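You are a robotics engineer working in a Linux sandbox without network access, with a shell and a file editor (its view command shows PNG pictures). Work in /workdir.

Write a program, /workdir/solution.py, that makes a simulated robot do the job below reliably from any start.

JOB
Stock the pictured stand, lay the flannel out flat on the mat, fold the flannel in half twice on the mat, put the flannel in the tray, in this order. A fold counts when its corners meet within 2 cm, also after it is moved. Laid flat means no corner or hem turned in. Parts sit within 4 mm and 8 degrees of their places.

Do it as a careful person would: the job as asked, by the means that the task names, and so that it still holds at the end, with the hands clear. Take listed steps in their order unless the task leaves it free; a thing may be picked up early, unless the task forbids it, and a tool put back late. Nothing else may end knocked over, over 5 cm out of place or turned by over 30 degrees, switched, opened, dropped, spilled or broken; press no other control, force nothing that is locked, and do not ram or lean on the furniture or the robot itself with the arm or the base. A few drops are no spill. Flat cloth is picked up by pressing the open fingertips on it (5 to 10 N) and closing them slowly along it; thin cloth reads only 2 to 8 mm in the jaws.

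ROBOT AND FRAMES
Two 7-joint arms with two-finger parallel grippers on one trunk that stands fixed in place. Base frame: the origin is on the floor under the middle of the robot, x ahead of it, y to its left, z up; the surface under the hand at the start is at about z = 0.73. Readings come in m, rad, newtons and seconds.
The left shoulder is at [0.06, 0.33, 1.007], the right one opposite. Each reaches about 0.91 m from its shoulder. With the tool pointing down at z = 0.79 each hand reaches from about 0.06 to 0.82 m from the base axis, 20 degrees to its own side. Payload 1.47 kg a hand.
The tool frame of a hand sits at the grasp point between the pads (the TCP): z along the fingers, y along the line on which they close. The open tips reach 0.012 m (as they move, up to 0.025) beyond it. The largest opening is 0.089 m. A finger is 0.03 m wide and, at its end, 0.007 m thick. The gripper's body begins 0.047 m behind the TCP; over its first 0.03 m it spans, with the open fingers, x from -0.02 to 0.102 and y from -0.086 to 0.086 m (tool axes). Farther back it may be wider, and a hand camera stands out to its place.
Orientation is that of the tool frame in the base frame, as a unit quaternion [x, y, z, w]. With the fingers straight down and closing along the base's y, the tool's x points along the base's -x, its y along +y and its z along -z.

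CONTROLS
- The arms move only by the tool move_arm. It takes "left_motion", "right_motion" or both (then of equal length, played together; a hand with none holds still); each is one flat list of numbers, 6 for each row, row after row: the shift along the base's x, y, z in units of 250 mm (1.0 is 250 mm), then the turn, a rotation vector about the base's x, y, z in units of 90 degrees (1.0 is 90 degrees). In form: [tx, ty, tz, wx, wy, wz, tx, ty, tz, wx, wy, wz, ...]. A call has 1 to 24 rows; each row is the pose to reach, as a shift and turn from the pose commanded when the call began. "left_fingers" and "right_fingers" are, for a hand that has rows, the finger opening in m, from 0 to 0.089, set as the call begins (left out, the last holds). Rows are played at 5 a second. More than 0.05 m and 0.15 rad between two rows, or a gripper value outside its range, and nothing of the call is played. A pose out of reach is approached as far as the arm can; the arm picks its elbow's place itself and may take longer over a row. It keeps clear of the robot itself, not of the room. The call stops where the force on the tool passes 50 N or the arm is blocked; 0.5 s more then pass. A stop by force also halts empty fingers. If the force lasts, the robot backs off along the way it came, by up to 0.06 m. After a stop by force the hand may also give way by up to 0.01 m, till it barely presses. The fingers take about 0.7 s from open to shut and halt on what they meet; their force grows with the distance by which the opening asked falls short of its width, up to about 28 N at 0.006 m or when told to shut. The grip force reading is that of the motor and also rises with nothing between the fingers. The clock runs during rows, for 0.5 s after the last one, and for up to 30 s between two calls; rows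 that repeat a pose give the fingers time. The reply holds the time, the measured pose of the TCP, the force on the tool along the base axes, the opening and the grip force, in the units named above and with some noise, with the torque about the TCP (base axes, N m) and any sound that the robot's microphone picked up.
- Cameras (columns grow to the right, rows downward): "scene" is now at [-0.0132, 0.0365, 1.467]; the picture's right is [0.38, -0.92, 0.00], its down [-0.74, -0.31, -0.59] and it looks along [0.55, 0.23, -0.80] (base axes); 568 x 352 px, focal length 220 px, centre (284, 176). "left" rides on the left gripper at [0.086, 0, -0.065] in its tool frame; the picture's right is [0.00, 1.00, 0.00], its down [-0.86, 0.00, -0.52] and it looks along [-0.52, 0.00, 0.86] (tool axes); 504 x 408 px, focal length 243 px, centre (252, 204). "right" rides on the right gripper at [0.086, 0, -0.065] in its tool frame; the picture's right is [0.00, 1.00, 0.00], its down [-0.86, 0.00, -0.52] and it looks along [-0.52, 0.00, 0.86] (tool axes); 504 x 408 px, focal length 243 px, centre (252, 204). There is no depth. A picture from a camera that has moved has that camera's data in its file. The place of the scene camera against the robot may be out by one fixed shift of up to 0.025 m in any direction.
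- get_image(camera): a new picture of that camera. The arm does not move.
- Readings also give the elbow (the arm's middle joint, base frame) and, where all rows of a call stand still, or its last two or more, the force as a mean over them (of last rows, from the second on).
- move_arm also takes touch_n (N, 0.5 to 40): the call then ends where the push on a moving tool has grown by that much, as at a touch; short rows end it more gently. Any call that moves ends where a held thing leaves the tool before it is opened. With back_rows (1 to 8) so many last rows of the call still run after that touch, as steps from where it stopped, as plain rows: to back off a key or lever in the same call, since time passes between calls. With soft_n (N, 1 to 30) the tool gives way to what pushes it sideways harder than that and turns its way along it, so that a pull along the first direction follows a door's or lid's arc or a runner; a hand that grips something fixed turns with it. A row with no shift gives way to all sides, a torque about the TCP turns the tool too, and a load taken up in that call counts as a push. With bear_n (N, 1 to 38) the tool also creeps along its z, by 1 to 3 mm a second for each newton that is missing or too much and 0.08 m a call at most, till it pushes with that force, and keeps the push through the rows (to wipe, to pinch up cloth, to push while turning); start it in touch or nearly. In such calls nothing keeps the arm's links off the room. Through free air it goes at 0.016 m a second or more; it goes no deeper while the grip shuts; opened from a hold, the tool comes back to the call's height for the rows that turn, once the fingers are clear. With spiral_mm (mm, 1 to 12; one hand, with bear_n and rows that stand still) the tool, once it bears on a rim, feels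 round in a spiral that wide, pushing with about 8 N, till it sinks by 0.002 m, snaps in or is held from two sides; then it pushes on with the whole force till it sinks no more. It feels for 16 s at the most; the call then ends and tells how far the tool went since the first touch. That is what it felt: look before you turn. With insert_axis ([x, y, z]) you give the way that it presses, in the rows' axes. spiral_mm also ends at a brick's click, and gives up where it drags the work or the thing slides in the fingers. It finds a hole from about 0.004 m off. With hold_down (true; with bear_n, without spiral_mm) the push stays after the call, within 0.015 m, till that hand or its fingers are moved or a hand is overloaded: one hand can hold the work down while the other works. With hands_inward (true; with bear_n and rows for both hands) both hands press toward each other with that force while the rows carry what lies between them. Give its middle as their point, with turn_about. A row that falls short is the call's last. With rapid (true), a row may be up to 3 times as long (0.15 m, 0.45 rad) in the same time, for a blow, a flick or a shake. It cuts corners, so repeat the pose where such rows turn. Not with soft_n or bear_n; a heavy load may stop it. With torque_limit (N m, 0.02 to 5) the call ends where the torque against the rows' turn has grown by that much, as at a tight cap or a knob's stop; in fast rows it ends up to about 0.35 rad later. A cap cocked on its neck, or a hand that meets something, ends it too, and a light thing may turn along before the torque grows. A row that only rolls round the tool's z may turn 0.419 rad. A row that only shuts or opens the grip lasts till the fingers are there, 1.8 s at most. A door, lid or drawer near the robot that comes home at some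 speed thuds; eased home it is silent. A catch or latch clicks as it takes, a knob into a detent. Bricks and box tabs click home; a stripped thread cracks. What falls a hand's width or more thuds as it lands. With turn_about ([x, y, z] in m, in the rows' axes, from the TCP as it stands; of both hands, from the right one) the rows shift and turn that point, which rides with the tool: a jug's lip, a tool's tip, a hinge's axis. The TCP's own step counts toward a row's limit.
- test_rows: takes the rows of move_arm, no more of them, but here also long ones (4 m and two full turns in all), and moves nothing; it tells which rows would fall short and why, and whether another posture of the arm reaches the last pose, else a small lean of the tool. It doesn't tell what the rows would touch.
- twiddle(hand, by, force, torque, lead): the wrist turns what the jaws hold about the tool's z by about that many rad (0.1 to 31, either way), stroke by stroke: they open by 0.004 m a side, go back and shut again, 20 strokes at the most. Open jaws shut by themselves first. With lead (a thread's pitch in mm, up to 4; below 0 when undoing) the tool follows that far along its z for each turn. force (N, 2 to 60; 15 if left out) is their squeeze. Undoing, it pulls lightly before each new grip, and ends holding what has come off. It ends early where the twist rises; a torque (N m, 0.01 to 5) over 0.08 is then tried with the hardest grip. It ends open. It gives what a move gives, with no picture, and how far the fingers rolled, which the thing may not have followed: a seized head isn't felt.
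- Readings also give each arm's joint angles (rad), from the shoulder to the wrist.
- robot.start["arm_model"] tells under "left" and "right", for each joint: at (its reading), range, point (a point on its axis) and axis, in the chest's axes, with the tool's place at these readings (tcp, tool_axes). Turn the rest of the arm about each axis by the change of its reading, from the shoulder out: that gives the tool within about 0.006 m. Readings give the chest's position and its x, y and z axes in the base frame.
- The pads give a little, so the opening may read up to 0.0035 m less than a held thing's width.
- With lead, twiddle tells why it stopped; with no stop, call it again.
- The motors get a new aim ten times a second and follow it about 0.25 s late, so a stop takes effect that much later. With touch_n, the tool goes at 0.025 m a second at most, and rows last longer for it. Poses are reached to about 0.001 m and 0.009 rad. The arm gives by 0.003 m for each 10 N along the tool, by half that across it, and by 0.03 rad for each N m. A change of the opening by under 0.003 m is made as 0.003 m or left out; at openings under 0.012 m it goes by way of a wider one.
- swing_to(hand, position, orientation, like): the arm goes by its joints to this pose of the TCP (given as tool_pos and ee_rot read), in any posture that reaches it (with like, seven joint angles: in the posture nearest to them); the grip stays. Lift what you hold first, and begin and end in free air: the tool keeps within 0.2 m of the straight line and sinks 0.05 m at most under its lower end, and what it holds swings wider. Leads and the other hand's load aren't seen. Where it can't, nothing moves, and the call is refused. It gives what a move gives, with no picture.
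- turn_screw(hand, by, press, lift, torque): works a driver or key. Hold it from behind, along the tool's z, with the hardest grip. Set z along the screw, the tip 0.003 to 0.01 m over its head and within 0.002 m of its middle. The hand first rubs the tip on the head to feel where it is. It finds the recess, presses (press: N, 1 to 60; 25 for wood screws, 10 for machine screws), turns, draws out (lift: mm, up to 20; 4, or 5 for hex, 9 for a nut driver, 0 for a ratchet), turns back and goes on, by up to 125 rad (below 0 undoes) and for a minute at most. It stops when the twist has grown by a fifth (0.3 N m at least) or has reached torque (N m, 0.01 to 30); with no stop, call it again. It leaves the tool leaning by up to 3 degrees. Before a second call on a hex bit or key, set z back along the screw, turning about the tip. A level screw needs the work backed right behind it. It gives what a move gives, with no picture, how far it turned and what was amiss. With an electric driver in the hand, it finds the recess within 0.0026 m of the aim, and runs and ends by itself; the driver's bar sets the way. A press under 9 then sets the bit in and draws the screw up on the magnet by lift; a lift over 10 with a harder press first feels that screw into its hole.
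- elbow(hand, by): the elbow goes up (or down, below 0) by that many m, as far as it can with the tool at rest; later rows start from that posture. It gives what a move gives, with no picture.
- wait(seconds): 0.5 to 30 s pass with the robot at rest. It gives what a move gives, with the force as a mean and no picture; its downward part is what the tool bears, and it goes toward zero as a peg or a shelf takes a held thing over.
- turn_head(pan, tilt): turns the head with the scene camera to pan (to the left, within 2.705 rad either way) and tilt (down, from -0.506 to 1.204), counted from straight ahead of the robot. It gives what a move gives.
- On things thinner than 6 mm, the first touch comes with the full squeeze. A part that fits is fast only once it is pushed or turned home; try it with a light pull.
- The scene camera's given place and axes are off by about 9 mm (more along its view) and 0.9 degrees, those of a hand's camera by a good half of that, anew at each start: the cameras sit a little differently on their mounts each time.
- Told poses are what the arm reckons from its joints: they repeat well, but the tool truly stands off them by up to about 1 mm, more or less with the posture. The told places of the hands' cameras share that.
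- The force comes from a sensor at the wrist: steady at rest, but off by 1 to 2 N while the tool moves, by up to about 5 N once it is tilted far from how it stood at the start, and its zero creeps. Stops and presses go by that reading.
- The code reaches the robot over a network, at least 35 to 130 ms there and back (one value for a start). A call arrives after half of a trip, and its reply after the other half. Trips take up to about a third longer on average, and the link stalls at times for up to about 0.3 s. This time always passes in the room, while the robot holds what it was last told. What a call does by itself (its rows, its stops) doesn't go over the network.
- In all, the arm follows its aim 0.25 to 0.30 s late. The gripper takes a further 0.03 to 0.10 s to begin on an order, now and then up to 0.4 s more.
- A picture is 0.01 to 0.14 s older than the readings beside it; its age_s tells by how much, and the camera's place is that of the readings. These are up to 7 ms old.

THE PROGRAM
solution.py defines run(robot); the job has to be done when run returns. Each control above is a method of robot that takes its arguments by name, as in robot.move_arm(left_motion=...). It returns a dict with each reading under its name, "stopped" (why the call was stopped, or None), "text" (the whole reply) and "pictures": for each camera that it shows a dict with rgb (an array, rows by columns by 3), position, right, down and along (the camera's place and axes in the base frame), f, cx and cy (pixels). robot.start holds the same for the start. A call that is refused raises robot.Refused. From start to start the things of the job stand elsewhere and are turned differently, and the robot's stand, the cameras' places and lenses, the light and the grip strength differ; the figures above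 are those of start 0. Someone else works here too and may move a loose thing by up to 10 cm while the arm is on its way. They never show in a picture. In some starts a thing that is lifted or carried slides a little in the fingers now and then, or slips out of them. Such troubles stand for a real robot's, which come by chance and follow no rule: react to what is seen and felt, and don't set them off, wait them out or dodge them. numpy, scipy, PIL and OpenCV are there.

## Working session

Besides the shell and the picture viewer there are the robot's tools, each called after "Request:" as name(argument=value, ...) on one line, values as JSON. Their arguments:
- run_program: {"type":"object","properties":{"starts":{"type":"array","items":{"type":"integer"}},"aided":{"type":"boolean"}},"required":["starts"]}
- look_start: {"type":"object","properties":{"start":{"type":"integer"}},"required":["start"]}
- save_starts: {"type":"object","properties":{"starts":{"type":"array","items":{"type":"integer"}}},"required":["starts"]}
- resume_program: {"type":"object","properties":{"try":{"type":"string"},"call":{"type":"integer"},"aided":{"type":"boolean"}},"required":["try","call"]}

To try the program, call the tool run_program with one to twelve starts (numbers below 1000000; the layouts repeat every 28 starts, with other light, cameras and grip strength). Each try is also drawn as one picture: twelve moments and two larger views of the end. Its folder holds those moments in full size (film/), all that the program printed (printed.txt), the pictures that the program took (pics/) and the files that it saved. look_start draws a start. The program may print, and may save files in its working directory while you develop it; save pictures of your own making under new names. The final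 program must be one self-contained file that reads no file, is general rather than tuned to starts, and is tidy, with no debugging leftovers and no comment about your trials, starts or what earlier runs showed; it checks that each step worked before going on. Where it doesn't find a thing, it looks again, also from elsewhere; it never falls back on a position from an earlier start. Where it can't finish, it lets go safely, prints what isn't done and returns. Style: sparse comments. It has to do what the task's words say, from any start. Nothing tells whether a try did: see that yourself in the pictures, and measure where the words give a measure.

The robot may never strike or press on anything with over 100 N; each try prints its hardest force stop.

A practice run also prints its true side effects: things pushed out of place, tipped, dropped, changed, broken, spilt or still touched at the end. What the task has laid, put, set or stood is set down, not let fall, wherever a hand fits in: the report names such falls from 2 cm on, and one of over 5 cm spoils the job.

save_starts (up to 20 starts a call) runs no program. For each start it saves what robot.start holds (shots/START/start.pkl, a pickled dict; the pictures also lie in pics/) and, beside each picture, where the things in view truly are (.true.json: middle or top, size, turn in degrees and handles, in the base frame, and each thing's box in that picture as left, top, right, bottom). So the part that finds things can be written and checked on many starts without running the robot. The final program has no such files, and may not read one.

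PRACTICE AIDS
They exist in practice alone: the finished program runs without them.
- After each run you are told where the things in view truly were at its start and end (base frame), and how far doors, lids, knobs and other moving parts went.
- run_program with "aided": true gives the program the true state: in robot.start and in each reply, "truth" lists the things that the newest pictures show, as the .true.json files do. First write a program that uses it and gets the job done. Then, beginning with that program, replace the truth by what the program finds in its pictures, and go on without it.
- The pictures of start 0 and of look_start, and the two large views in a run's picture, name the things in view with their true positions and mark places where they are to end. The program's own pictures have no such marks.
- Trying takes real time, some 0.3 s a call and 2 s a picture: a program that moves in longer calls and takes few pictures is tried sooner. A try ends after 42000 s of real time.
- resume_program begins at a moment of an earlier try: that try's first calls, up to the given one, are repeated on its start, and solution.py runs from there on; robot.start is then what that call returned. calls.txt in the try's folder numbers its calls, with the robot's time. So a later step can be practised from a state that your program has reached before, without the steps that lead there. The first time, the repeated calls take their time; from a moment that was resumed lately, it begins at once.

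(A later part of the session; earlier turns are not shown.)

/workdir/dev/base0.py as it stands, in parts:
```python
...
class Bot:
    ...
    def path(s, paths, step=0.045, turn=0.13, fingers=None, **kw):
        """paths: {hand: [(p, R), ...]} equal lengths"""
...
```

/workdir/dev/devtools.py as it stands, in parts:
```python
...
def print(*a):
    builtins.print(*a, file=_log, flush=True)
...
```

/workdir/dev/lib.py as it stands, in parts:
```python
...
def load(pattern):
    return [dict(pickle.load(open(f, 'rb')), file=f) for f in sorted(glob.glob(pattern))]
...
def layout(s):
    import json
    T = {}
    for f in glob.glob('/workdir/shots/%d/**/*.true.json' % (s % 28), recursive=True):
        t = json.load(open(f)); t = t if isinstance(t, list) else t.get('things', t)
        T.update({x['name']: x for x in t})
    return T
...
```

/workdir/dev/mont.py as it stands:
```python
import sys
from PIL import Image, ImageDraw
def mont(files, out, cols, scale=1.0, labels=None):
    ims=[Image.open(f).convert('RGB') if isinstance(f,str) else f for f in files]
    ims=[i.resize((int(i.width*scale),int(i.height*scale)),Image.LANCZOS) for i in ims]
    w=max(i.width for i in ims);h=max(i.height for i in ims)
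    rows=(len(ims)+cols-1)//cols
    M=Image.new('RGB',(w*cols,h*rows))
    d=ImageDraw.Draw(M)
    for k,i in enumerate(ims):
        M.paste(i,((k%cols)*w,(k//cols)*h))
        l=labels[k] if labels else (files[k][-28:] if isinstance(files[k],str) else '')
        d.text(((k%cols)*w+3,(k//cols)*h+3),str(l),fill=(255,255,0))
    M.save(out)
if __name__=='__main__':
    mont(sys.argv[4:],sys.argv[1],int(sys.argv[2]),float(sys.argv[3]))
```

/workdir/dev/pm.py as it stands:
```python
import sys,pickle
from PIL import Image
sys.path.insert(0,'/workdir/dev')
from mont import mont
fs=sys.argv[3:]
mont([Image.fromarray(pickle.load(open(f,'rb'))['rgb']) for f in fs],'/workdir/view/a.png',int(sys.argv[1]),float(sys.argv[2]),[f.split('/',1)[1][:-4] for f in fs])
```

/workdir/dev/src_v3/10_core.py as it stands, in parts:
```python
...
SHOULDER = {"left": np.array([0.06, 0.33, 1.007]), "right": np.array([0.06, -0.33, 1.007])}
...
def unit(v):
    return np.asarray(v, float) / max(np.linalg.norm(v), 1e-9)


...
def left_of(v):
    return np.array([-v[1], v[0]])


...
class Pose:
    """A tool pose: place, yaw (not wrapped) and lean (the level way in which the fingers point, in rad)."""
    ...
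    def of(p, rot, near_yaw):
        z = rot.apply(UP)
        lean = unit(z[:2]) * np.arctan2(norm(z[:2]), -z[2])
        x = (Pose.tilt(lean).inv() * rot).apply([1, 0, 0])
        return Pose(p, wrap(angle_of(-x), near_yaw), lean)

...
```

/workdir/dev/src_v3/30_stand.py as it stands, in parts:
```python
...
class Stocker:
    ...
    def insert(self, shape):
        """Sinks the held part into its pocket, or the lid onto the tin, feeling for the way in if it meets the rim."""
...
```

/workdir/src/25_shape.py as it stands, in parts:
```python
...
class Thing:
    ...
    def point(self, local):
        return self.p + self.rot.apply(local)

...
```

```bash
cd /workdir; grep -E "^(tray|plan|high|down|spot)" runs/035_start70/log.txt | cut -c1-220 | head -14; grep -E "^(tray|plan|high|down|spot)" runs/035_start74/log.txt | cut -c1-220| head -24; ls runs/035_start74/*dbg{high,down}*; python3 dev/pm.py 4 0.8 runs/035_start70/p31[2367]* runs/035_start70/p324* $(ls runs/035_start74/*dbghigh* | head -2) $(ls runs/035_start74/*dbgdown* | head -1)
```

```text
tray 0.50 [[-2.   0.7 -0. ] t0.0/0 y0.0]
tray 0.5385692560778715 [[-1.2  3.  -0. ] t0.0/0 y0.1]
tray again 0.8254480167526009 [-0.0012  0.0002 -0.    ] goal [ 0.    -0.042  0.   ] 0.10000000000000009
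tray grip 0.0028 [-0.11 -0.67  0.27]
tray slid 0.0028 [-0.27  0.92  0.42] [ 0.0005  0.0006 -0.0002]
tray 0.520618991216992 [[-1.6  2.6 -0. ] t0.0/0 y0.1]
spot [-0.0281  0.043 ] 0.0
spot [-0.0281  0.043 ] 0.0
plan [np.float64(1.94), np.float64(0.77)] [0.4045 0.2328] [0. 1.] [(array([0.5709, 0.3044]), np.float64(-3.12)), (array([0.2361, 0.2964]), np.float64(0.02))]
high open 0.09 top 0.934 PAIRS 32 37 own 238,31,38 244,62,41 571,64,43 561,28,41 [array([0.5586, 0.0391, 0.9196]), array([0.2509, 0.0387, 0.9199])] [0.0028, 0.0028]
down open 0.48 top 0.754  own 235,148,5 304,215,1 575,151,1 563,149,7 [array([0.5582, 0.2986, 0.7412]), array([0.2502, 0.2985, 0.7386])] [0.0028, 0.0028]
plan [np.float64(0.04)] [0.3825 0.2328] [-1. -0.] [(array([0.4041, 0.3144]), np.float64(-1.57)), (array([0.4041, 0.1476]), np.float64(-4.71))]
high open 0.07 top 0.942 ALL 44 own 562,145,45 584,153,44 585,150,38 603,147,61 [array([0.5766, 0.3037, 0.9197]), array([0.5759, 0.1618, 0.923 ])] [0.0038, 0.0038]
down open 0.24 top 0.762 ALL 23 own 450,143,1 462,154,1 467,148,1 448,144,13 [array([0.3171, 0.3035, 0.7406]), array([0.3192, 0.1642, 0.7446])] [0.0046, 0.0049]
tray 0.45 [[-2.3 -0.8 -0. ] t0.0/0 y1.7]
tray 0.49788683197252265 [[-11.9   7.   -0. ] t0.0/0 y0.1]
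tray again 0.5171030574450145 [ 0.0018 -0.0007 -0.    ] goal [ 0.    -0.042  0.   ] 0.30000000000000027
tray grip 0.0028 [-1.32 -0.55  0.5 ]
tray slid 0.0028 [-0.84  0.93  0.55] [0.0004 0.0004 0.0001]
tray 0.5509561150666845 [[-2.8  4.  -0. ] t0.0/0 y-0.5]
spot [-0.0328  0.043 ] 0.0
spot [-0.0328  0.043 ] 0.0
spot [-0.0328  0.043 ] 0.0
plan [np.float64(2.11), np.float64(0.58)] [0.4268 0.2943] [0. 1.] [(array([0.5842, 0.231 ]), np.float64(-3.16)), (array([0.2518, 0.2364]), np.float64(-0.02))]
high open 0.1 top 0.934 PAIRS 11 56 own 589,115,41 600,117,41 282,130,9 267,86,40 [array([0.5793, 0.1006, 0.9194]), array([0.2737, 0.1002, 0.9183])] [0.0028, 0.0008]
spot [-0.0328  0.043 ] 0.0
spot [-0.0328  0.043 ] 0.0
spot [-0.0328  0.043 ] 0.0
spot [-0.0328  0.043 ] 0.0
plan [np.float64(2.62), np.float64(1.09)] [0.4268 0.2943] [0. 1.] [(array([0.5938, 0.25  ]), np.float64(-3.13)), (array([0.258 , 0.2447]), np.float64(0.02))]
high open 0.09 top 0.934 PAIRS 12 51 own 273,94,6 270,126,46 579,105,38 588,98,42 [array([0.5812, 0.1002, 0.9191]), array([0.2719, 0.0999, 0.9195])] [0.0028, 0.0013]
down open 0.51 top 0.756 PAIRS 14 51 own 271,177,3 272,228,1 588,215,2 592,215,15 [array([0.5805, 0.3604, 0.7397]), array([0.2719, 0.3601, 0.7409])] [0.0028, 0.0013]
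plan [np.float64(0.01)] [0.3896 0.1828] [-1. -0.] [(array([0.4255, 0.3603]), np.float64(-1.53)), (array([0.4324, 0.1899]), np.float64(-4.67))]
high open 0.1 top 0.938 PAIRS 18 22 own 567,95,44 560,177,21 568,182,6 581,111,49 [array([0.5835, 0.2544, 0.9186]), array([0.5841, 0.1104, 0.9217])] [0.0032, 0.0028]
down open 0.28 top 0.764 PAIRS 25 44 own 443,79,8 486,191,14 481,215,13 470,113,12 [array([0.325 , 0.2544, 0.7418]), array([0.3239, 0.11  , 0.74  ])] [0.0036, 0.0028]
spot [-0.0328  0.043 ] 0.0
spot [-0.0328  0.043 ] 0.0
spot [-0.0328  0.043 ] 0.0
runs/035_start74/p330_left_dbghigh.pkl
runs/035_start74/p331_right_dbghigh.pkl
runs/035_start74/p492_left_dbghigh.pkl
runs/035_start74/p493_right_dbghigh.pkl
runs/035_start74/p496_left_dbgdown.pkl
runs/035_start74/p497_right_dbgdown.pkl
runs/035_start74/p525_left_dbghigh.pkl
runs/035_start74/p526_right_dbghigh.pkl
runs/035_start74/p529_left_dbgdown.pkl
runs/035_start74/p530_right_dbgdown.pkl
```

View /workdir/view/a.png

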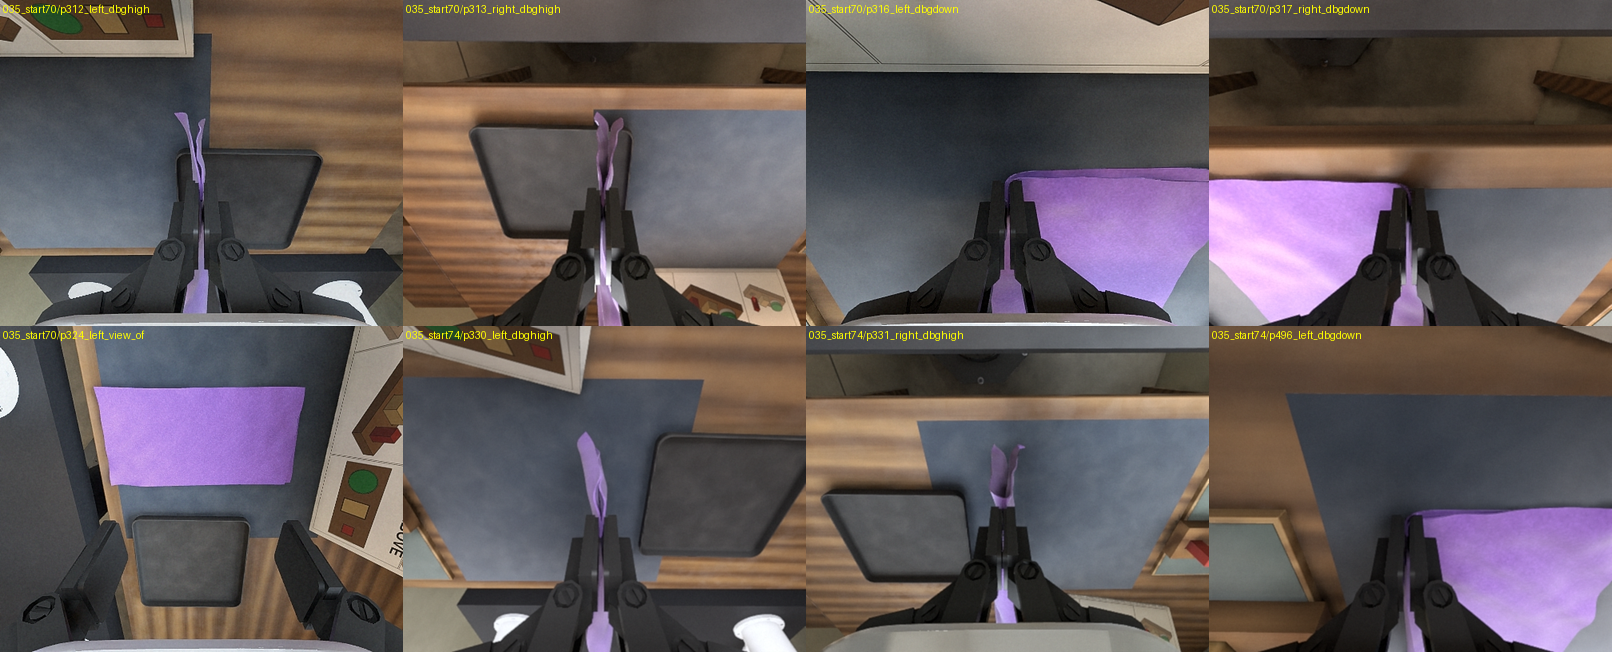

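```bash
cd /workdir; grep -hE "^outline.*(PAIRS|ALL)" runs/03[45]*/log.txt runs/02[39]*/log.txt | awk '{ if ($2>0.245) print }' | grep -vE "uneven (2[6-9]|3)" | cut -c1-140 | sort -k2,2n | head -50; cat dev/t_plan.py
```

```text
outline 0.258 uneven 248.4 [0.1703 0.174 ] open 0.27 top 0.748 ALL 8 own 482,-196,5 485,-193,6 486,-192,7 480,-190,10
outline 0.261 uneven 247.5 [0.174 0.174] open 0.26 top 0.748 ALL 13 own 466,71,1 475,79,1 477,78,2 470,76,5
outline 0.262 uneven 247.3 [0.1779 0.1718] open 0.26 top 0.756 ALL 26 own 507,-113,12 501,-107,7 505,-113,10 484,-101,8
outline 0.263 uneven 247.0 [0.1707 0.1772] open 0.26 top 0.757 ALL 23 own 450,143,1 462,154,1 467,148,1 449,144,14
outline 0.266 uneven 245.8 [0.1754 0.1759] open 0.27 top 0.759 ALL 25 own 459,-104,5 464,-100,5 466,-102,6 444,-110,14
outline 0.267 uneven 245.7 [0.1768 0.176 ] open 0.27 top 0.752 ALL 41 own 499,140,15 463,153,1 493,144,3 474,151,3
outline 0.282 uneven 240.5 [0.1927 0.1947] open 0.28 top 0.764 PAIRS 9 36 own 461,76,3 426,75,11 485,141,2 488,149,1
outline 0.286 uneven 239.3 [0.1882 0.2139] open 0.28 top 0.769 PAIRS 17 27 own 510,79,9 495,79,1 531,174,4 554,188,1
outline 0.287 uneven 238.8 [0.2064 0.1847] open 0.29 top 0.762 PAIRS 24 46 own 444,79,2 487,192,13 483,216,12 473,113,12
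outline 0.290 uneven 238.8 [0.1917 0.2072] open 0.3 top 0.76 ALL 84 own 463,107,1 490,187,1 514,173,1 467,123,2
outline 0.294 uneven 236.4 [0.1937 0.2121] open 0.29 top 0.763 PAIRS 3 18 own 513,78,1 495,76,2 551,159,4 552,162,3
outline 0.294 uneven 236.4 [0.2009 0.2044] open 0.3 top 0.761 PAIRS 13 26 own 506,162,1 448,67,1 473,74,1 508,149,1
outline 0.294 uneven 245.3 [0.2071 0.2203] open 0.3 top 0.767 PAIRS 28 31 own 504,136,1 524,241,1 554,232,1 486,140,22
outline 0.297 uneven 238.2 [0.2015 0.2129] open 0.29 top 0.764 PAIRS 32 38 own 448,61,1 481,148,1 511,150,11 463,93,15
outline 0.299 uneven 235.0 [0.1935 0.2067] open 0.3 top 0.762 ALL 88 own 492,139,2 481,150,6 528,219,2 528,211,1
outline 0.300 uneven 234.6 [0.3387 0.1486] open 0.3 top 0.772 PAIRS 14 52 own 416,433,12 429,128,1 425,133,13 438,387,22
outline 0.301 uneven 234.2 [0.3259 0.1452] open 0.3 top 0.771 PAIRS 19 59 own 400,453,12 440,135,1 428,145,11 432,405,23
outline 0.310 uneven 234.3 [0.2138 0.2263] open 0.32 top 0.764 PAIRS 23 51 own 528,188,7 466,98,2 464,75,1 478,195,2
outline 0.473 uneven 191.3 [0.1914 0.3413] open 0.48 top 0.763 PAIRS 12 35 own 546,82,3 558,82,1 254,217,1 265,249,11
outline 0.502 uneven 194.3 [0.1712 0.3496] open 0.49 top 0.756 PAIRS 22 35 own 601,78,8 582,88,3 256,80,4 285,100,1
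outline 0.504 uneven 171.6 [0.1704 0.3448] open 0.51 top 0.743 PAIRS 9 13 own 280,110,13 283,113,5 621,111,1 609,113,6
outline 0.509 uneven 171.8 [0.1714 0.3396] open 0.49 top 0.745 PAIRS 5 6 own 282,73,5 283,77,1 618,75,1 614,73,3
outline 0.510 uneven 169.2 [0.1699 0.342 ] open 0.49 top 0.749 PAIRS 9 23 own 255,79,1 268,74,19 594,73,2 588,79,1
outline 0.510 uneven 182.0 [0.1704 0.3469] open 0.51 top 0.752 PAIRS 11 12 own 596,74,2 260,68,4 250,74,1 586,78,1
outline 0.512 uneven 167.1 [0.1716 0.342 ] open 0.52 top 0.749 PAIRS 11 21 own 665,72,8 338,73,19 328,75,1 666,80,1
outline 0.514 uneven 171.1 [0.1715 0.3473] open 0.49 top 0.748 PAIRS 8 24 own 218,74,9 219,75,1 556,74,1 542,83,18
outline 0.515 uneven 167.4 [0.1722 0.3415] open 0.51 top 0.744 PAIRS 5 7 own 669,73,2 333,75,6 329,77,1 665,76,1
outline 0.518 uneven 172.7 [0.185  0.3456] open 0.51 top 0.748 PAIRS 13 51 own 271,177,2 272,228,1 588,215,2 591,215,15
outline 0.522 uneven 169.5 [0.1716 0.3477] open 0.53 top 0.744 PAIRS 7 27 own 607,148,1 272,152,4 266,150,1 587,166,1
outline 0.522 uneven 169.5 [0.1716 0.3477] open 0.53 top 0.744 PAIRS 7 27 own 607,148,1 272,152,4 266,150,1 587,166,1
outline 0.525 uneven 179.5 [0.1835 0.3586] open 0.53 top 0.757 PAIRS 38 48 own 305,131,9 332,104,13 660,121,1 621,133,27
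import sys; sys.path.insert(0,'/workdir/dev')
from t_cloth import *
import builtins, lib
class Box:
    def __init__(s, m, yaw, l, w): s.box = s.corners = np.array([m+turned(yaw).apply([x*l/2,y*w/2,0])[:2] for x,y in ((-1,1),(-1,-1),(1,-1),(1,1))])
    def nearest(s, a, b): return a
for s in map(int, sys.argv[1:] or range(28)):
    b=bench_of(s); b.wall=b[MAT].p[1]+.6; t0=time.time(); c=Clearer(b); out=['%2d'%s]
    tray=b[TRAY]; g=c.tray_goal(tray)
    if g: b.note(g)
    L=b[LEAFLET]; L=b.note(Thing(LEAFLET,L.p,turned(wrap(L.yaw,0,PI))))
    if b[MAT].inset(footprint(L)).max()>.003:
        turn=np.clip(-L.yaw,-.3,.3); b.note(shifted(L,.039*heading(L.yaw+turn/2),turn)); out.append('push')
    st=b[STAND]; intr=b[MAT].inset(st.hull()).max()
    if intr>.02: b.note(shifted(st,(0,intr),0)); out.append('stand')
    f=Folder(b); spot=f.spot(SIDE,SIDE); t1=time.time()-t0; m,psi=spot; o=Box(m,psi,SIDE,SIDE); C=o.box
    out.append('spot %s %.2f in %.3f'%(np.round(m,3),psi,b[MAT].inset(C).min()))
    pair={'left':Pinch.across('left',C[0],unit(C[1]-C[0]),heading(psi),HEM,0),'right':Pinch.across('right',C[1],unit(C[0]-C[1]),heading(psi),HEM,0)}
    r,cost=f.routes(f.laying(pair,spot,.311),heading(psi)); out.append('lay %.2f'%cost)
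    f.take_both=lambda *a: False; logs=[]
    f.fold.__func__.__globals__['dbg']=lambda *a: logs.append(a)
    def rep(n): _,costs,mid,way,ps=logs[-1]; out.append('%s %s %s %s'%(n,[float(x) for x in costs],mid.round(2),ps and [float(p[1]) for p in ps])); return mid,way
    f.first_fold(o); mid,way=rep('f1'); f.second_fold(Box(mid,wrap(angle_of(way)+PI/2,0,PI),SIDE,SIDE/2)); mid,way=rep('f2')
    Clearer.find_tray=lambda self: self.bench[TRAY]
    f.stow(Box(mid,wrap(angle_of(way),0,PI),SIDE/2,SIDE/2)); rep('st')
    builtins.print(' | '.join(out),'%.1f %.0fs'%(t1,time.time()-t0),flush=True)
```

```bash
cd /workdir; cat dev/t_cloth.py; for s in 66 67; do grep -E "^(outline|leaflet|stand|tray |choose|spot|wall)" runs/035_start$s/log.txt | head -12 | cut -c1-200; done; python3 - <<'E'
import sys; sys.path.insert(0,'/workdir/dev')
from lib import *
for s in range(28):
    T=layout(s); f=T['flannel']; L=T['leaflet']
    print(s,' '.join('%d,%d,%d'%tuple(np.round((np.array(c)-[0,0,.73])*1000)) for c in f['own_corners']), '| leaflet',L['centre'][:2],L['yaw'],'| tray',T['tray'].get('centre',T['tray'].get('top'))[:2],T['tray']['yaw'],'| mat',T['mat'].get('centre',T['mat'].get('top'))[:2])
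E
```

```text
import sys; sys.path.insert(0,'/workdir/dev')
from lib import *
def th(shape,t,dy=0): return Thing(shape,np.array(t.get('centre',t.get('top')),float),turned(np.radians(t['yaw']+dy)))
class R: pass
def bench_of(s):
    T=layout(s); b=Bench(R()); b.rig.aim={'left':Pose((.4,.4,1),-1.6),'right':Pose((.33,-.17,1),-1.2)}
    b.note(th(MAT,T.get('mat',{'centre':[.45,.195,.73],'yaw':-90}),90))
    tr=T.get('tray',T.get('cloth tray')); b.note(Thing(TRAY,vec(tr.get('centre',tr.get('top'))[:2],.741),turned(np.radians(tr['yaw']))))
    b.note(th(LEAFLET,T.get('leaflet',{'centre':[.85,.2,.863],'yaw':-90}),90))
    b.note(th(BOARD,T.get('polishing board',{'centre':[.42,b[MAT].p[1]+.34,.735],'yaw':90}),90))
    b.note(th(STAND,T['polishing stand']))
    return b
if __name__=='__main__':
  for run in sorted(glob.glob('runs/008_*')+glob.glob('runs/009_*')):
    r=int(run.split('start')[1])
    if '009' in run and r in (1,4,7,13): continue
    f=Folder(bench_of(r)); t=time.time(); spot=f.spot(); t1=time.time()
    for p in load(run+'/p*_right_*.pkl')[::-1]:
        o=Outline(View(p,np.zeros(6)),f.place)
        if o.whole: break
    print(r,o.whole,'%.2f'%(o.area/.09),spot[0]-f.place,round(spot[1],2),[(round(c,2),a.p.round(2).tolist(),b.p.round(2).tolist()) for c,a,b in o.hems()[:2]],np.array(layout(r)['flannel']['own_corners'])[[3,0],:2].tolist())
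    f.choose(o,spot); print('   t %.1f %.1f'%(t1-t,time.time()-t1))
leaflet 0.92 [[ 2.7  1.1 -0.5] t0.0/0 y-0.8]
tray 0.43 [[-2.6  2.4 -0. ] t0.0/0 y1.9]
stand 0.92 [[-1.2 -0.1 -1.1] t0.0/0 y0.5]
wall 0.6019008265133348 {'left': array([-0.0008,  0.0027,  0.0012, -0.0004,  0.0002,  0.0068]), 'right': array([-0.0013,  0.0019,  0.0021,  0.0031,  0.008 ,  0.0042])}
tray 0.47183315592920194 [[-4.   4.5 -0. ] t0.0/0 y0.7]
tray again 0.8047016938156615 [ 0.0055 -0.0003 -0.    ] goal [0. 0. 0.] -0.25
tray grip 0.0029 [ 0.04 -0.75 -0.03]
tray slid 0.0029 [-0.44 -0.38  0.09] [ 0.0008  0.0005 -0.0003]
tray 0.4552763143763458 [[ 0.1  1.1 -0. ] t0.0/0 y-2.0]
leaflet 0.66211843 [[-2.3 -8.9 -0.5] t0.0/0 y-0.8] [0.7987 0.1671 0.8625] -0.23999999999999969
leaflet 0.74899465 [[ -2.9 -18.7  -0.5] t0.0/0 y-0.2] [0.8411 0.1513 0.8625] -0.08999999999999952
outline 0.312 uneven 237.9 [0.2025 0.2419] open 0.3 top 0.796  own 439,368,16 483,309,1 604,194,1 647,417,1
leaflet 0.87 [[ 3.7 -0.9 -0.5] t0.0/0 y-0.8]
tray 0.53 [[-15.8  -6.7  -0. ] t0.0/0 y-0.3]
stand 0.95 [[ 0.2 -1.1 -0. ] t5.2/5 y-0.2]
wall 0.6016597764757466 {'left': array([-0.0027, -0.0016,  0.0095, -0.0015, -0.0118, -0.0081]), 'right': array([ 0.0043, -0.0021,  0.0037, -0.0001, -0.0025,  0.0015])}
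tray 0.5359370159769857 [[-2.4  0.6 -0. ] t0.0/0 y-1.4]
tray again 0.6929898215370589 [ 0.003  -0.0006 -0.    ] goal [ 0.    -0.042  0.   ] -0.15000000000000002
tray grip 0.0027 [-0.25 -0.68 -0.09]
tray slid 0.0027 [0.15 0.91 0.08] [ 0.0002 -0.0002  0.    ]
tray 0.5206338464870977 [[-3.1  1.1 -0. ] t0.0/0 y0.2]
outline 0.187 uneven 272.7 [0.1828 0.1792] open 0.19 top 0.814  own 417,348,15 468,295,1 631,266,1 558,435,5
spot [-0.0187  0.0334] 0.0
choose 5.70 NoneTraceback (most recent call last):
  File "<stdin>", line 4, in <module>
KeyError: 'leaflet'
```

```bash
cd /workdir; grep -A6 "^choose 2.76" runs/035_start64/log.txt | cut -c1-200; grep -n "take_hem\|take_tip" runs/035_start64/trace.txt | sed -n 1,12p | cut -c1-100; awk '$1>=262 && $1<=292' runs/035_start64/trace.txt | grep -E "hover|test_rows|swing|take_hem" | cut -c1-330; echo; grep -A5 "^choose 5.34" runs/035_start67/log.txt | cut -c1-200;  grep -E "test_rows|swing" runs/035_start67/trace.txt | grep -v "every row" | cut -c1-330 | head
```

```text
choose 2.76 [('left', array([0.592 , 0.1894]), np.float64(-2.72), np.True_, 'c1[-1, 1, 3]'), ('right', array([0.2688, 0.1211]), np.float64(-3.29), np.True_, 'c0[1, -1, 1]')]
near left [-0.0212  0.6244] c1[-1, 0, 3]
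  aloft left -0.1
  shut [0.0029]
shut open 0.8 top 0.767  own 273,118,1 582,213,1 489,423,1 242,398,1 [] []
pinch True ['left'] [0.0029]
outline 0.819 uneven 63.8 [0.3239 0.3301] open 0.82 top 0.767  own 273,118,1 595,187,1 489,423,1 242,398,1
223:223 travel<park<take_hem move_arm t=292.4 {} | l [0.36, 0.5208, 0.9499] F[0.93, 0.28, 0.05] g0.0
225:225 travel<hover<take_tip move_arm t=296.8 {'right_fingers': 0.044} | r [0.3851, 0.2465, 0.8153]
226:226 take_tip<take_hem<spread get_image right 
227:227 press<take_tip<take_hem move_arm t=298.7 {} | r [0.3678, 0.2576, 0.7602] F[0.4, -0.2, -0.2] 
229:229 close<take_tip<take_hem move_arm t=302.2 {'right_fingers': 0.036, 'bear_n': 6} | r [0.3682, 
230:230 close<take_tip<take_hem move_arm t=303.2 {'right_fingers': 0.027999999999999997, 'bear_n': 6
231:231 close<take_tip<take_hem move_arm t=304.2 {'right_fingers': 0.019999999999999997, 'bear_n': 6
232:232 close<take_tip<take_hem move_arm t=305.1 {'right_fingers': 0.012, 'bear_n': 6} | r [0.3684, 
233:233 close<take_tip<take_hem move_arm t=310.7 {'right_fingers': 0.0} | r [0.3683, 0.2604, 0.7538]
235:235 close<take_tip<take_hem move_arm t=312.2 {} | r [0.3682, 0.2564, 0.7673] F[0.4, -0.1, -0.4] 
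237:237 travel<hover<take_tip move_arm t=315.4 {'left_fingers': 0.044} | l [0.5461, 0.3115, 0.8157] 
238:238 take_tip<take_hem<spread get_image left 
262 can_play<travel<view_of test_rows  ['every row is in reach']
265 can_play<travel<hover test_rows  ['every row is in reach']
266 travel<hover<take_tip move_arm t=364.7 {'left_fingers': 0.044} | l [0.5762, 0.1949, 0.8162] F[0.98, 0.04, -0.26] g0.0437/0.1 J[-2.1, -0.6, 2.3, 1.9, 0.6, 0.9, 0.3] 
267 take_tip<take_hem<spread get_image left 
268 press<take_tip<take_hem move_arm t=366.8 {} | l [0.5761, 0.1953, 0.7601] F[0.7, -0.1, -0.1] g0.0437/0.1 J[-2.2, -0.7, 2.4, 1.9, 0.7, 0.8, 0.2] 
270 close<take_tip<take_hem move_arm t=370.1 {'left_fingers': 0.036, 'bear_n': 6} | l [0.5758, 0.199, 0.7551] F[-0.4, 0.1, 7.1] g0.0364/0.7 J[-2.2, -0.7, 2.4, 1.9, 0.7, 0.8, 0.2] 
271 close<take_tip<take_hem move_arm t=371.4 {'left_fingers': 0.027999999999999997, 'bear_n': 6} | l [0.5748, 0.2027, 0.7561] F[0.7, 0.3, 7.8] g0.0265/0.5 J[-2.2, -0.7, 2.4, 2.0, 0.7, 0.8, 0.2] 
272 close<take_tip<take_hem move_arm t=372.8 {'left_fingers': 0.019999999999999997, 'bear_n': 6} | l [0.5732, 0.2067, 0.7566] F[1.2, -0.2, 6.6] g0.0161/0.0 J[-2.2, -0.7, 2.3, 2.0, 0.7, 0.8, 0.2] 
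273 close<take_tip<take_hem move_arm t=374.1 {'left_fingers': 0.012, 'bear_n': 6} | l [0.5715, 0.2096, 0.7562] F[2.0, -0.9, 5.1] g0.0099/0.1 J[-2.2, -0.7, 2.3, 2.0, 0.7, 0.8, 0.2] 
274 close<take_tip<take_hem move_arm t=379.6 {'left_fingers': 0.0} | l [0.5713, 0.2113, 0.7561] F[1.24, 0.42, 5.57] g0.0029/7.0 J[-2.2, -0.7, 2.3, 2.0, 0.7, 0.8, 0.2] 
276 close<take_tip<take_hem move_arm t=381.1 {} | l [0.5694, 0.2127, 0.7723] F[0.8, 0.1, 0.0] g0.0029/6.9 J[-2.2, -0.7, 2.3, 2.0, 0.7, 0.8, 0.2] 
277 can_play<travel<hover test_rows  ['right hand would fall short: row 15 (row 15: the arm would meet the other arm; short by 0.017 m and 0.087 rad; another posture of the arm reaches the last pose)']
278 travel<hover<take_tip move_arm t=382.0 {} | r [0.3299, -0.1697, 0.9496] F[0.72, -0.1, -0.08] g0.0281/0.1 J[0.3, -0.5, 0.2, 2.6, 0.1, 1.1, -1.1] 
280 can_play<travel<park test_rows  ['every row is in reach']
286 can_play<travel<view_of test_rows  ['every row is in reach']
289 can_play<travel<park test_rows  ['every row is in reach']
290 travel<park<take_hem move_arm t=398.0 {} | l [0.3596, 0.5196, 0.9488] F[1.13, 0.56, -0.21] g0.0889/0.1 J[-1.0, -0.4, 0.4, 2.5, 0.2, 1.1, 0.6] 
291 can_play<travel<hover test_rows  ['every row is in reach']
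292 travel<hover<take_tip move_arm t=401.4 {'right_fingers': 0.044} | r [0.2819, 0.1327, 0.8155] F[0.88, 0.02, -0.82] g0.0439/0.1 J[0.5, 0.4, 0.7, 2.1, -0.4, 0.8, 1.0] 

choose 5.34 [('left', array([0.445 , 0.2974]), np.float64(-1.88), np.True_, 'c2[-1, 4, 1]'), ('right', array([0.3436, 0.2274]), np.float64(-2.7), np.True_, 'c1[17, 58, 1]')]
near left [0.2578 4.0591] c2[-1, 0, 1]
  aloft left 0.6
  shut [0.0027]
shut open 0.17 top 0.787  own 251,301,1 357,286,1 419,306,1 391,396,1 [] []
pinch True ['left'] [0.0024]
240 can_play<travel<hover test_rows  ['right hand would fall short: row 10 (row 10: the arm would meet the other arm; short by 0.024 m and 0.052 rad; another posture of the arm reaches the last pose)']
267 can_play<travel<hover test_rows  ['right hand would fall short: row 8, 9 (row 8: the arm would meet the other arm; short by 0.056 m and 0.087 rad; no clear posture reaches the last pose from here; it does with the tool turned by [0.192, 0.175, 0.0] rad about the base axes)']
```

```bash
cd /workdir; grep -A9 "^choose 4.16" runs/035_start66/log.txt | cut -c1-260; grep -A7 "^choose 3.51" runs/035_start69/log.txt | cut -c1-300; awk '$1>=464 && $1<=467' runs/035_start69/trace.txt | cut -c1-420; grep -B3 -A8 "^choose 3.42" runs/035_start60/log.txt | cut -c1-200; grep -E "<lay|<let_go" runs/035_start60/trace.txt | head -3 | cut -c1-420
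```

```text
choose 4.16 [('left', array([0.4088, 0.1573]), np.float64(-5.17), np.False_, 'c2[21, 26, 3]'), ('right', array([0.2992, 0.1202]), np.float64(-2.69), np.True_, 'c1[60, 42, 1]')]
near left [ 1.9642 -1.937 ] c2[19, 28, 3]
  shut [0.0]
shut open 0.31 top 0.77  own 353,461,7 380,159,1 444,160,1 381,427,25 [] []
pinch True ['left'] [0.0]
near left None c1[-31, 3, 1]
  shut [0.0024]
shut open 0.3 top 0.769 PAIRS 48 51 own 366,453,7 397,155,1 446,154,15 393,417,24 [] []
pinch True ['left'] [0.0024]
near right None c1[169, 42, 1]
choose 3.51 [('left', array([0.5017, 0.1096]), np.float64(-2.89), np.True_, 'c1[-4, 3, 7]'), ('right', array([0.3044, 0.0852]), np.float64(-3.1), np.True_, 'c0[83, 6, 2]')]
near left [-2.743 -0.062] c1[-1, 3, 7]
  aloft left -0.1
  shut [0.0024]
shut open 0.26 top 0.78  own 383,87,2 486,133,14 533,174,11 527,188,28 [] []
pinch True ['left'] [0.0027]
near right [-6.27    3.6366] c0[81, -8, 2]
  aloft right 0.3
464 close<take_tip<take_hem move_arm t=719.0 {} | r [0.3086, 0.118, 0.7736] F[-0.2, -0.4, 0.4] g0.0092/27.3 J[3.1, -1.3, -1.7, 2.0, -1.4, 1.4, 1.8] 
465 carry<lay<spread move_arm t=723.0 {} | l [0.5167, 0.2601, 1.0794] F[-0.4, 0.0, -0.6] g0.0024/27.9 J[1.8, -0.5, -1.3, 1.8, -0.5, 1.6, 1.9] | r [0.4585, 0.0745, 1.0728] F[0.2, -0.4, 0.4] g0.004/28.3 J[3.1, -0.8, -1.6, 1.3, -0.9, 1.7, 0.0] ['right hand out of reach, approached as far as the arm can: row 14 (row 14: joint 1 at its end (1 is at the shoulder); short by 0.018 m and 0.105 rad)']
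466 carry<let_go<run move_arm t=723.8 {} | l [0.5123, 0.2595, 1.0642] F[-0.4, -0.1, -0.6] g0.0024/28.1 J[1.8, -0.6, -1.3, 1.8, -0.5, 1.5, 1.9] | r [0.4514, 0.0814, 1.0639] F[0.0, -0.4, 0.4] g0.004/27.8 J[3.1, -0.8, -1.6, 1.3, -0.9, 1.7, 0.1] ['right hand out of reach, approached as far as the arm can: row 1 (row 1: joint 1 at its end (1 is at the shoulder); short by 0.012 m and 0.035 rad)']
467 release<let_go<run move_arm t=725.2 {'left_fingers': 0.028, 'right_fingers': 0.028} | l [0.5121, 0.2595, 1.0641] F[-0.35, 0.04, -0.36] g0.0276/0.2 J[1.8, -0.6, -1.3, 1.8, -0.5, 1.5, 1.9] | r [0.4513, 0.0814, 1.0649] F[0.03, -0.62, 0.41] g0.0281/0.1 J[3.1, -0.8, -1.6, 1.3, -0.9, 1.7, 0.1] 
tray 0.6115631884095538 [[ 0.3  4.  -0. ] t0.0/0 y-0.8]
outline 0.280 uneven 246.7 [0.1869 0.2478] open 0.27 top 0.792  own 355,250,1 403,199,1 561,151,1 536,344,2
spot [-0.0187  0.0286] 0.0
choose 3.42 [('right', array([0.3583, 0.2461]), np.float64(-2.44), np.True_, 'c0[-3, 4, 1]'), ('left', array([0.5366, 0.3435]), np.float64(-2.09), np.True_, 'c3[-1, 0, 2]')]
near right [-0.2286  5.1743] c0[-3, -1, 1]
  aloft right 2.3
  aloft right -0.1
  shut [0.0029]
shut open 0.27 top 0.792  own 376,230,3 404,201,1 561,151,1 536,344,2 [] []
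pinch True ['right'] [0.0019]
near left [1.5945 0.6707] c3[-2, 0, 2]
  aloft left -0.1
213 carry<lay<spread move_arm t=324.2 {} | l [0.5786, 0.3695, 1.0964] F[0.24, 0.15, -0.17] g0.0029/6.6 J[0.2, 0.2, -0.3, 1.5, 0.0, 1.5, 1.5] | r [0.5658, 0.1762, 1.1032] F[0.39, -0.18, 0.32] g0.0005/28.0 J[0.7, 0.6, 0.3, 1.0, -0.5, 1.2, -0.5] 
216 travel<park<let_go move_arm t=329.2 {} | r [0.3301, -0.1699, 0.9502] F[-0.09, -0.29, 0.13] g0.0295/0.1 J[0.4, -0.5, 0.1, 2.6, 0.1, 1.1, -1.1] 
217 carry<let_go<run move_arm t=333.6 {} | l [0.5565, 0.3195, 0.7661] F[0.4, 0.0, 0.0] g0.0029/6.7 J[0.2, 0.4, -0.1, 2.1, 0.1, 0.6, 1.0] 
```

```bash
cd /workdir; cat > dev/t_elbow.py <<'E'
import sys; sys.path.insert(0,'/workdir/dev')
from lib import *
for r in sys.argv[1:]:
    out=[]
    for p in sorted(load('runs/%s/p*_take_[tb]*.pkl'%r),key=lambda p:p['state']['t']):
        h='right' if '_right_' in p['file'] else 'left'; s=p['state']
        q=Pose.of(s[h+'_tool_pos'],Rot.from_quat(s[h+'_ee_rot']),0); w=q.point([0,0,-.25])-SHOULDER[h]; e=np.array(s[h+'_elbow'])-SHOULDER[h]
        inward=left_of(unit(w[:2]))@e[:2]*(1 if h=='right' else -1)
        J=s[h+'_joint angles']
        out.append('%s%+.0f(%.1f,%.1f,%.1f)'%(h[0],inward*100,J[0],J[1],J[2]))
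    print(r,' '.join(out))
E
python3 dev/t_elbow.py 035_start{57,64,66,67,69}; grep -h "elbow\|swing_to" runs/0*/trace.txt | cut -c1-260 | head -8
```

```text
035_start57 r+0(1.1,0.8,-0.0) l-3(-0.3,0.3,0.4) r-3(0.7,0.3,0.4) l-3(0.1,0.5,0.3) l-1(0.1,0.5,0.1) r-6(0.8,0.6,0.5) l+0(0.3,0.0,-0.1) r-4(0.5,0.5,0.3) l+1(0.3,-0.4,0.1) r-3(0.7,0.3,0.3)
035_start64 r-3(0.9,0.9,0.3) l-10(-0.9,0.5,0.9) l+11(-2.1,-0.6,2.3) r-7(0.5,0.4,0.7) l-9(-0.4,0.5,0.8) l-7(-0.4,0.5,0.6) r-9(0.7,0.8,0.7) l-0(-0.3,0.0,0.4) r-8(0.4,0.7,0.6) l-3(-0.3,0.3,0.3) l-3(-0.3,0.3,0.4) r-5(0.7,0.8,0.4) r-7(0.6,0.5,0.6) l+1(-0.3,-0.6,0.1) r+15(-1.1,-0.8,2.0) l+1(-0.3,-0.5,0.0) r+1(0.8,0.6,-0.1) l-1(-0.2,0.3,0.2) r-1(1.0,0.2,0.1) l+1(-0.3,-0.6,0.1) l-2(-0.1,0.4,0.2) r+1(1.3,0.7,-0.1)
035_start66 l-0(-0.1,0.1,0.1) r+2(1.0,0.8,-0.2) r+3(1.4,0.4,-0.3) l-1(0.1,0.4,0.1) r+1(1.2,0.5,-0.1) l-1(-0.3,-0.2,-0.2) l+0(-0.0,0.1,-0.1) r+3(1.1,0.8,-0.3) l-0(0.6,-0.0,-0.2) l+0(0.6,0.0,-0.2) r+4(1.4,0.4,-0.4) r+5(1.3,0.5,-0.4) l+1(-0.6,-0.1,0.3) r-2(1.1,0.9,0.2) l-5(-0.6,0.3,0.5) r-1(0.9,0.9,0.1) r-1(0.9,1.0,0.1) r-1(0.9,1.0,0.1) r-1(0.9,1.0,0.1) l+0(-0.5,-0.2,0.0) r-5(0.7,0.5,0.4)
035_start67 l-1(-2.1,0.0,2.2) l-27(-1.9,1.1,1.7) r-4(0.9,0.7,0.3) l-9(-1.5,0.3,1.5) l-13(-2.1,0.5,2.0) l-22(-1.5,0.9,1.5) r-4(0.8,0.8,0.3) l-29(-2.6,1.6,1.8) r-7(0.6,0.5,0.6) l-28(-2.6,1.4,1.8) r-4(0.8,0.4,0.4) l-29(-2.5,1.7,1.8) r-4(0.8,0.4,0.4) l-12(-1.6,0.4,1.5) r+1(1.0,1.0,-0.1) l-18(-0.9,0.8,1.2) r+2(1.4,0.5,-0.2)
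035_start69 r-1(1.0,0.9,0.1) l+9(0.9,0.5,-0.9) l+8(0.7,0.4,-0.7) r+2(0.8,0.7,-0.2) l-14(2.5,-0.7,-2.1) r+8(1.8,0.6,-0.7) l-23(1.8,-0.9,-1.5) r+9(1.5,0.6,-0.7) l-20(2.4,-0.9,-1.8) r-17(3.1,-0.7,-1.9) l-16(1.4,-0.6,-1.3) r+7(1.5,0.6,-0.6) r+6(1.1,0.8,-0.5) l-13(2.1,-0.4,-1.5) r-19(2.9,-0.7,-1.7) l-24(1.9,-1.0,-1.6)
67 swing<travel<approach swing_to t=113.7 {'hand': 'right', 'position': [0.4, 0.04755269216458954, 0.9299999999999999], 'orientation': [0.7082726974696992, -0.7059389392992824, 0.0, 0.0], 'like': [0.8376848659299154, 0.0, 0.0, 1.8, 0.0, 1.3, 2.4051807587709444
104 swing<travel<park swing_to t=168.9 {'hand': 'right', 'position': [0.4, -0.1, 0.9299999999999999], 'orientation': [0.5646424733950354, 0.8253356149096783, 0.0, 0.0], 'like': [0.5947592574833528, 0.0, 0.0, 1.8, 0.0, 1.3, -1.3468333961064403]} | r [0.4002, -0
125 swing<travel<approach swing_to t=206.5 {'hand': 'right', 'position': [0.4, 0.07623899816617642, 0.9299999999999999], 'orientation': [0.7601329696784933, -0.6497675495188683, 0.0, 0.0], 'like': [0.8739299209651674, 0.0, 0.0, 1.8, 0.0, 1.3, 2.288487109661988
149 swing<travel<park swing_to t=248.0 {'hand': 'right', 'position': [0.4, -0.1, 0.9299999999999999], 'orientation': [0.5646424733950354, 0.8253356149096783, 0.0, 0.0], 'like': [0.5947592574833528, 0.0, 0.0, 1.8, 0.0, 1.3, -1.3468333961064403]} | r [0.4002, -0
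100 swing<travel<park swing_to t=188.2 {'hand': 'right', 'position': [0.4, -0.1, 0.9299999999999999], 'orientation': [0.5646424733950354, 0.8253356149096783, 0.0, 0.0], 'like': [0.5947592574833528, 0.0, 0.0, 1.8, 0.0, 1.3, -1.3468333961064403]} | r [0.4, -0.10
142 swing<travel<park swing_to t=255.9 {'hand': 'right', 'position': [0.4, -0.1, 0.9299999999999999], 'orientation': [0.5646424733950354, 0.8253356149096783, 0.0, 0.0], 'like': [0.5947592574833528, 0.0, 0.0, 1.8, 0.0, 1.3, -1.3468333961064403]} | r [0.4001, -0
99 swing<travel<park swing_to t=163.2 {'hand': 'right', 'position': [0.4, -0.1, 0.9299999999999999], 'orientation': [0.5646424733950354, 0.8253356149096783, 0.0, 0.0], 'like': [0.5947592574833528, 0.0, 0.0, 1.8, 0.0, 1.3, -1.3468333961064403]} | r [0.3996, -0.
153 swing<travel<approach swing_to t=248.4 {'hand': 'right', 'position': [0.4, 0.16901857580069835, 0.9299999999999999], 'orientation': [0.6924170153869461, -0.7214975237674995, 0.0, 0.0], 'like': [0.9727057392407793, 0.0, 0.0, 1.8, 0.0, 1.3, 2.584631014215738
```

```bash
cd /workdir; grep -E "press_lid" runs/035_start65/trace.txt | cut -c1-330; grep -hE "^(lid touch|press )" runs/035_start*/log.txt | cut -c1-110; grep -E "block" runs/035_start69/log.txt | head -20
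```

```text
97 can_play<travel<press_lid test_rows  ['every row is in reach']
98 travel<press_lid<stock move_arm t=128.0 {'left_fingers': 0.0} | l [0.5686, 0.469, 0.8253] F[0.14, 0.14, 0.29] g0.0/22.8 J[-0.0, 0.4, -0.3, 2.0, 0.1, 0.8, -0.2] 
99 press_lid<stock<run move_arm t=130.2 {'touch_n': 4} | l [0.5694, 0.4685, 0.8146] F[0.2, 0.2, 1.3] g0.0/22.5 J[-0.0, 0.4, -0.3, 2.0, 0.2, 0.8, -0.2] ["stopped in row 9 (left hand): the force on the tool changed by as much as was asked; the commanded pose now lies on the row's line, as far along as the tool got"]
100 press_lid<stock<run move_arm t=131.8 {'bear_n': 15, 'insert_axis': [0, 0, -1]} | l [0.5712, 0.4692, 0.8138] F[-4.45, -1.15, 12.48] g0.0/22.5 J[-0.0, 0.4, -0.3, 2.0, 0.2, 0.7, -0.2] 
101 press_lid<stock<run move_arm t=133.4 {'bear_n': 27, 'insert_axis': [0, 0, -1]} | l [0.5726, 0.4696, 0.8132] F[-8.05, -2.03, 24.43] g0.0/21.7 J[-0.0, 0.4, -0.3, 2.0, 0.2, 0.7, -0.2] 
102 press_lid<stock<run move_arm t=134.9 {'bear_n': 38, 'insert_axis': [0, 0, -1]} | l [0.5757, 0.4696, 0.8077] F[-9.76, -2.74, 32.37] g0.0/22.1 J[-0.0, 0.4, -0.3, 2.0, 0.2, 0.7, -0.2] ['heard: snap', 'stopped in row 5 (left hand): the force on the tool passed its limit at 77 N (the readings are from after the stop); the command
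103 press_lid<stock<run move_arm t=136.7 {} | l [0.5697, 0.4694, 0.8384] F[-0.02, 0.06, 0.28] g0.0/22.7 J[-0.0, 0.4, -0.3, 2.0, 0.1, 0.8, -0.2] 
lid touch -0.00037329986499501366
press 15 -0.0011732998649950366 [-3.88 -2.18 12.35] 
press 27 -0.0024732998649950044 [-8.02 -5.3  24.65] heard: snap
lid touch -0.00033292593155609396
press 15 -0.0013329259315560948 [-4.03 -0.84 12.6 ] 
press 27 -0.0024329259315560847 [-8.62 -1.83 24.61] heard: snap
lid touch -2.6151712831157248e-05
press 15 -0.0009261517128311691 [-3.92 -0.93 12.25] 
press 27 -0.00192615171283117 [-9.53 -3.67 25.  ] heard: snap
lid touch -0.0003427801515187845
press 15 -0.0009427801515188294 [-5.04 -2.96 13.49] 
press 27 -0.0022427801515187973 [-9.03 -5.28 24.46] heard: snap
lid touch -0.0004938144742065997
press 15 -0.0010938144742065337 [-4.64 -1.06 12.78] 
press 27 -0.0025938144742065905 [-9.36 -1.91 25.01] heard: snap
lid touch -0.00015229177075004596
press 15 -0.0009522917707500689 [-2.66 -0.9  12.75] 
press 27 -0.0021522917707500477 [-6.79 -1.95 24.31] heard: snap
lid touch 0.004051153923375073
press 15 0.0032511539233750497 [-4.45 -1.15 12.48] 
press 27 0.002651153923375116 [-8.05 -2.03 24.43] 
press 38 -0.0028488460766249446 [-9.76 -2.74 32.37] heard: snap
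lid touch 0.00041119853432847187
press 15 -8.880146567147307e-05 [-2.91 -2.18 11.51] 
press 27 -0.001488801465671541 [-8.05 -5.97 23.89] heard: snap
lid touch -0.0008586367379068705
press 15 -0.0017586367379068824 [-3.35 -3.67 12.88] 
press 27 -0.00305863673790685 [-7.6  -7.75 24.57] heard: snap
lid touch -0.001388807537467951
press 15 -0.002088807537467874 [-4.82 -1.44 13.3 ] 
press 27 -0.0031888075374679747 [-9.04 -2.53 24.75] heard: snap
lid touch -0.0005575495781657835
press 15 -0.0013575495781658065 [-3.85 -1.5  12.44] 
press 27 -0.0026575495781657743 [-8.43 -4.09 24.65] heard: snap
lid touch -4.081500896924162e-05
press 15 -0.0007408150089692755 [-3.63 -2.31 13.06] 
press 27 -0.0016408150089692874 [-8.48 -5.21 25.15] heard: snap
block 0.73 [[-1.   0.9  3. ] t0.0/20 y0.6]
inspect block 0.2221890547963327 [[-9.8 -4.5 -4.4] t0.0/20 y2.7]
inspect block 0.35537712897428053 [[-2.2  0.1 -3.7] t0.0/20 y7.0]
inspect block 0.22015827028202387 [[ 412.7 -425.6   -5.4] t0.0/20 y-25.5]
inspect block 0.4917592158954475 [[-0.4  0.2  2.7] t0.0/20 y0.4]
inspect block 0.5772086889797039 [[-1.  -0.4  3.3] t90.0/20 y6.0]
inspect block 0.5898288366999935 [[  25.  -825.9    4.6] t26.4/20 y34.1]
The stand is not fully stocked: the block was not found.
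<run_path>.Trouble: the block was not found
```

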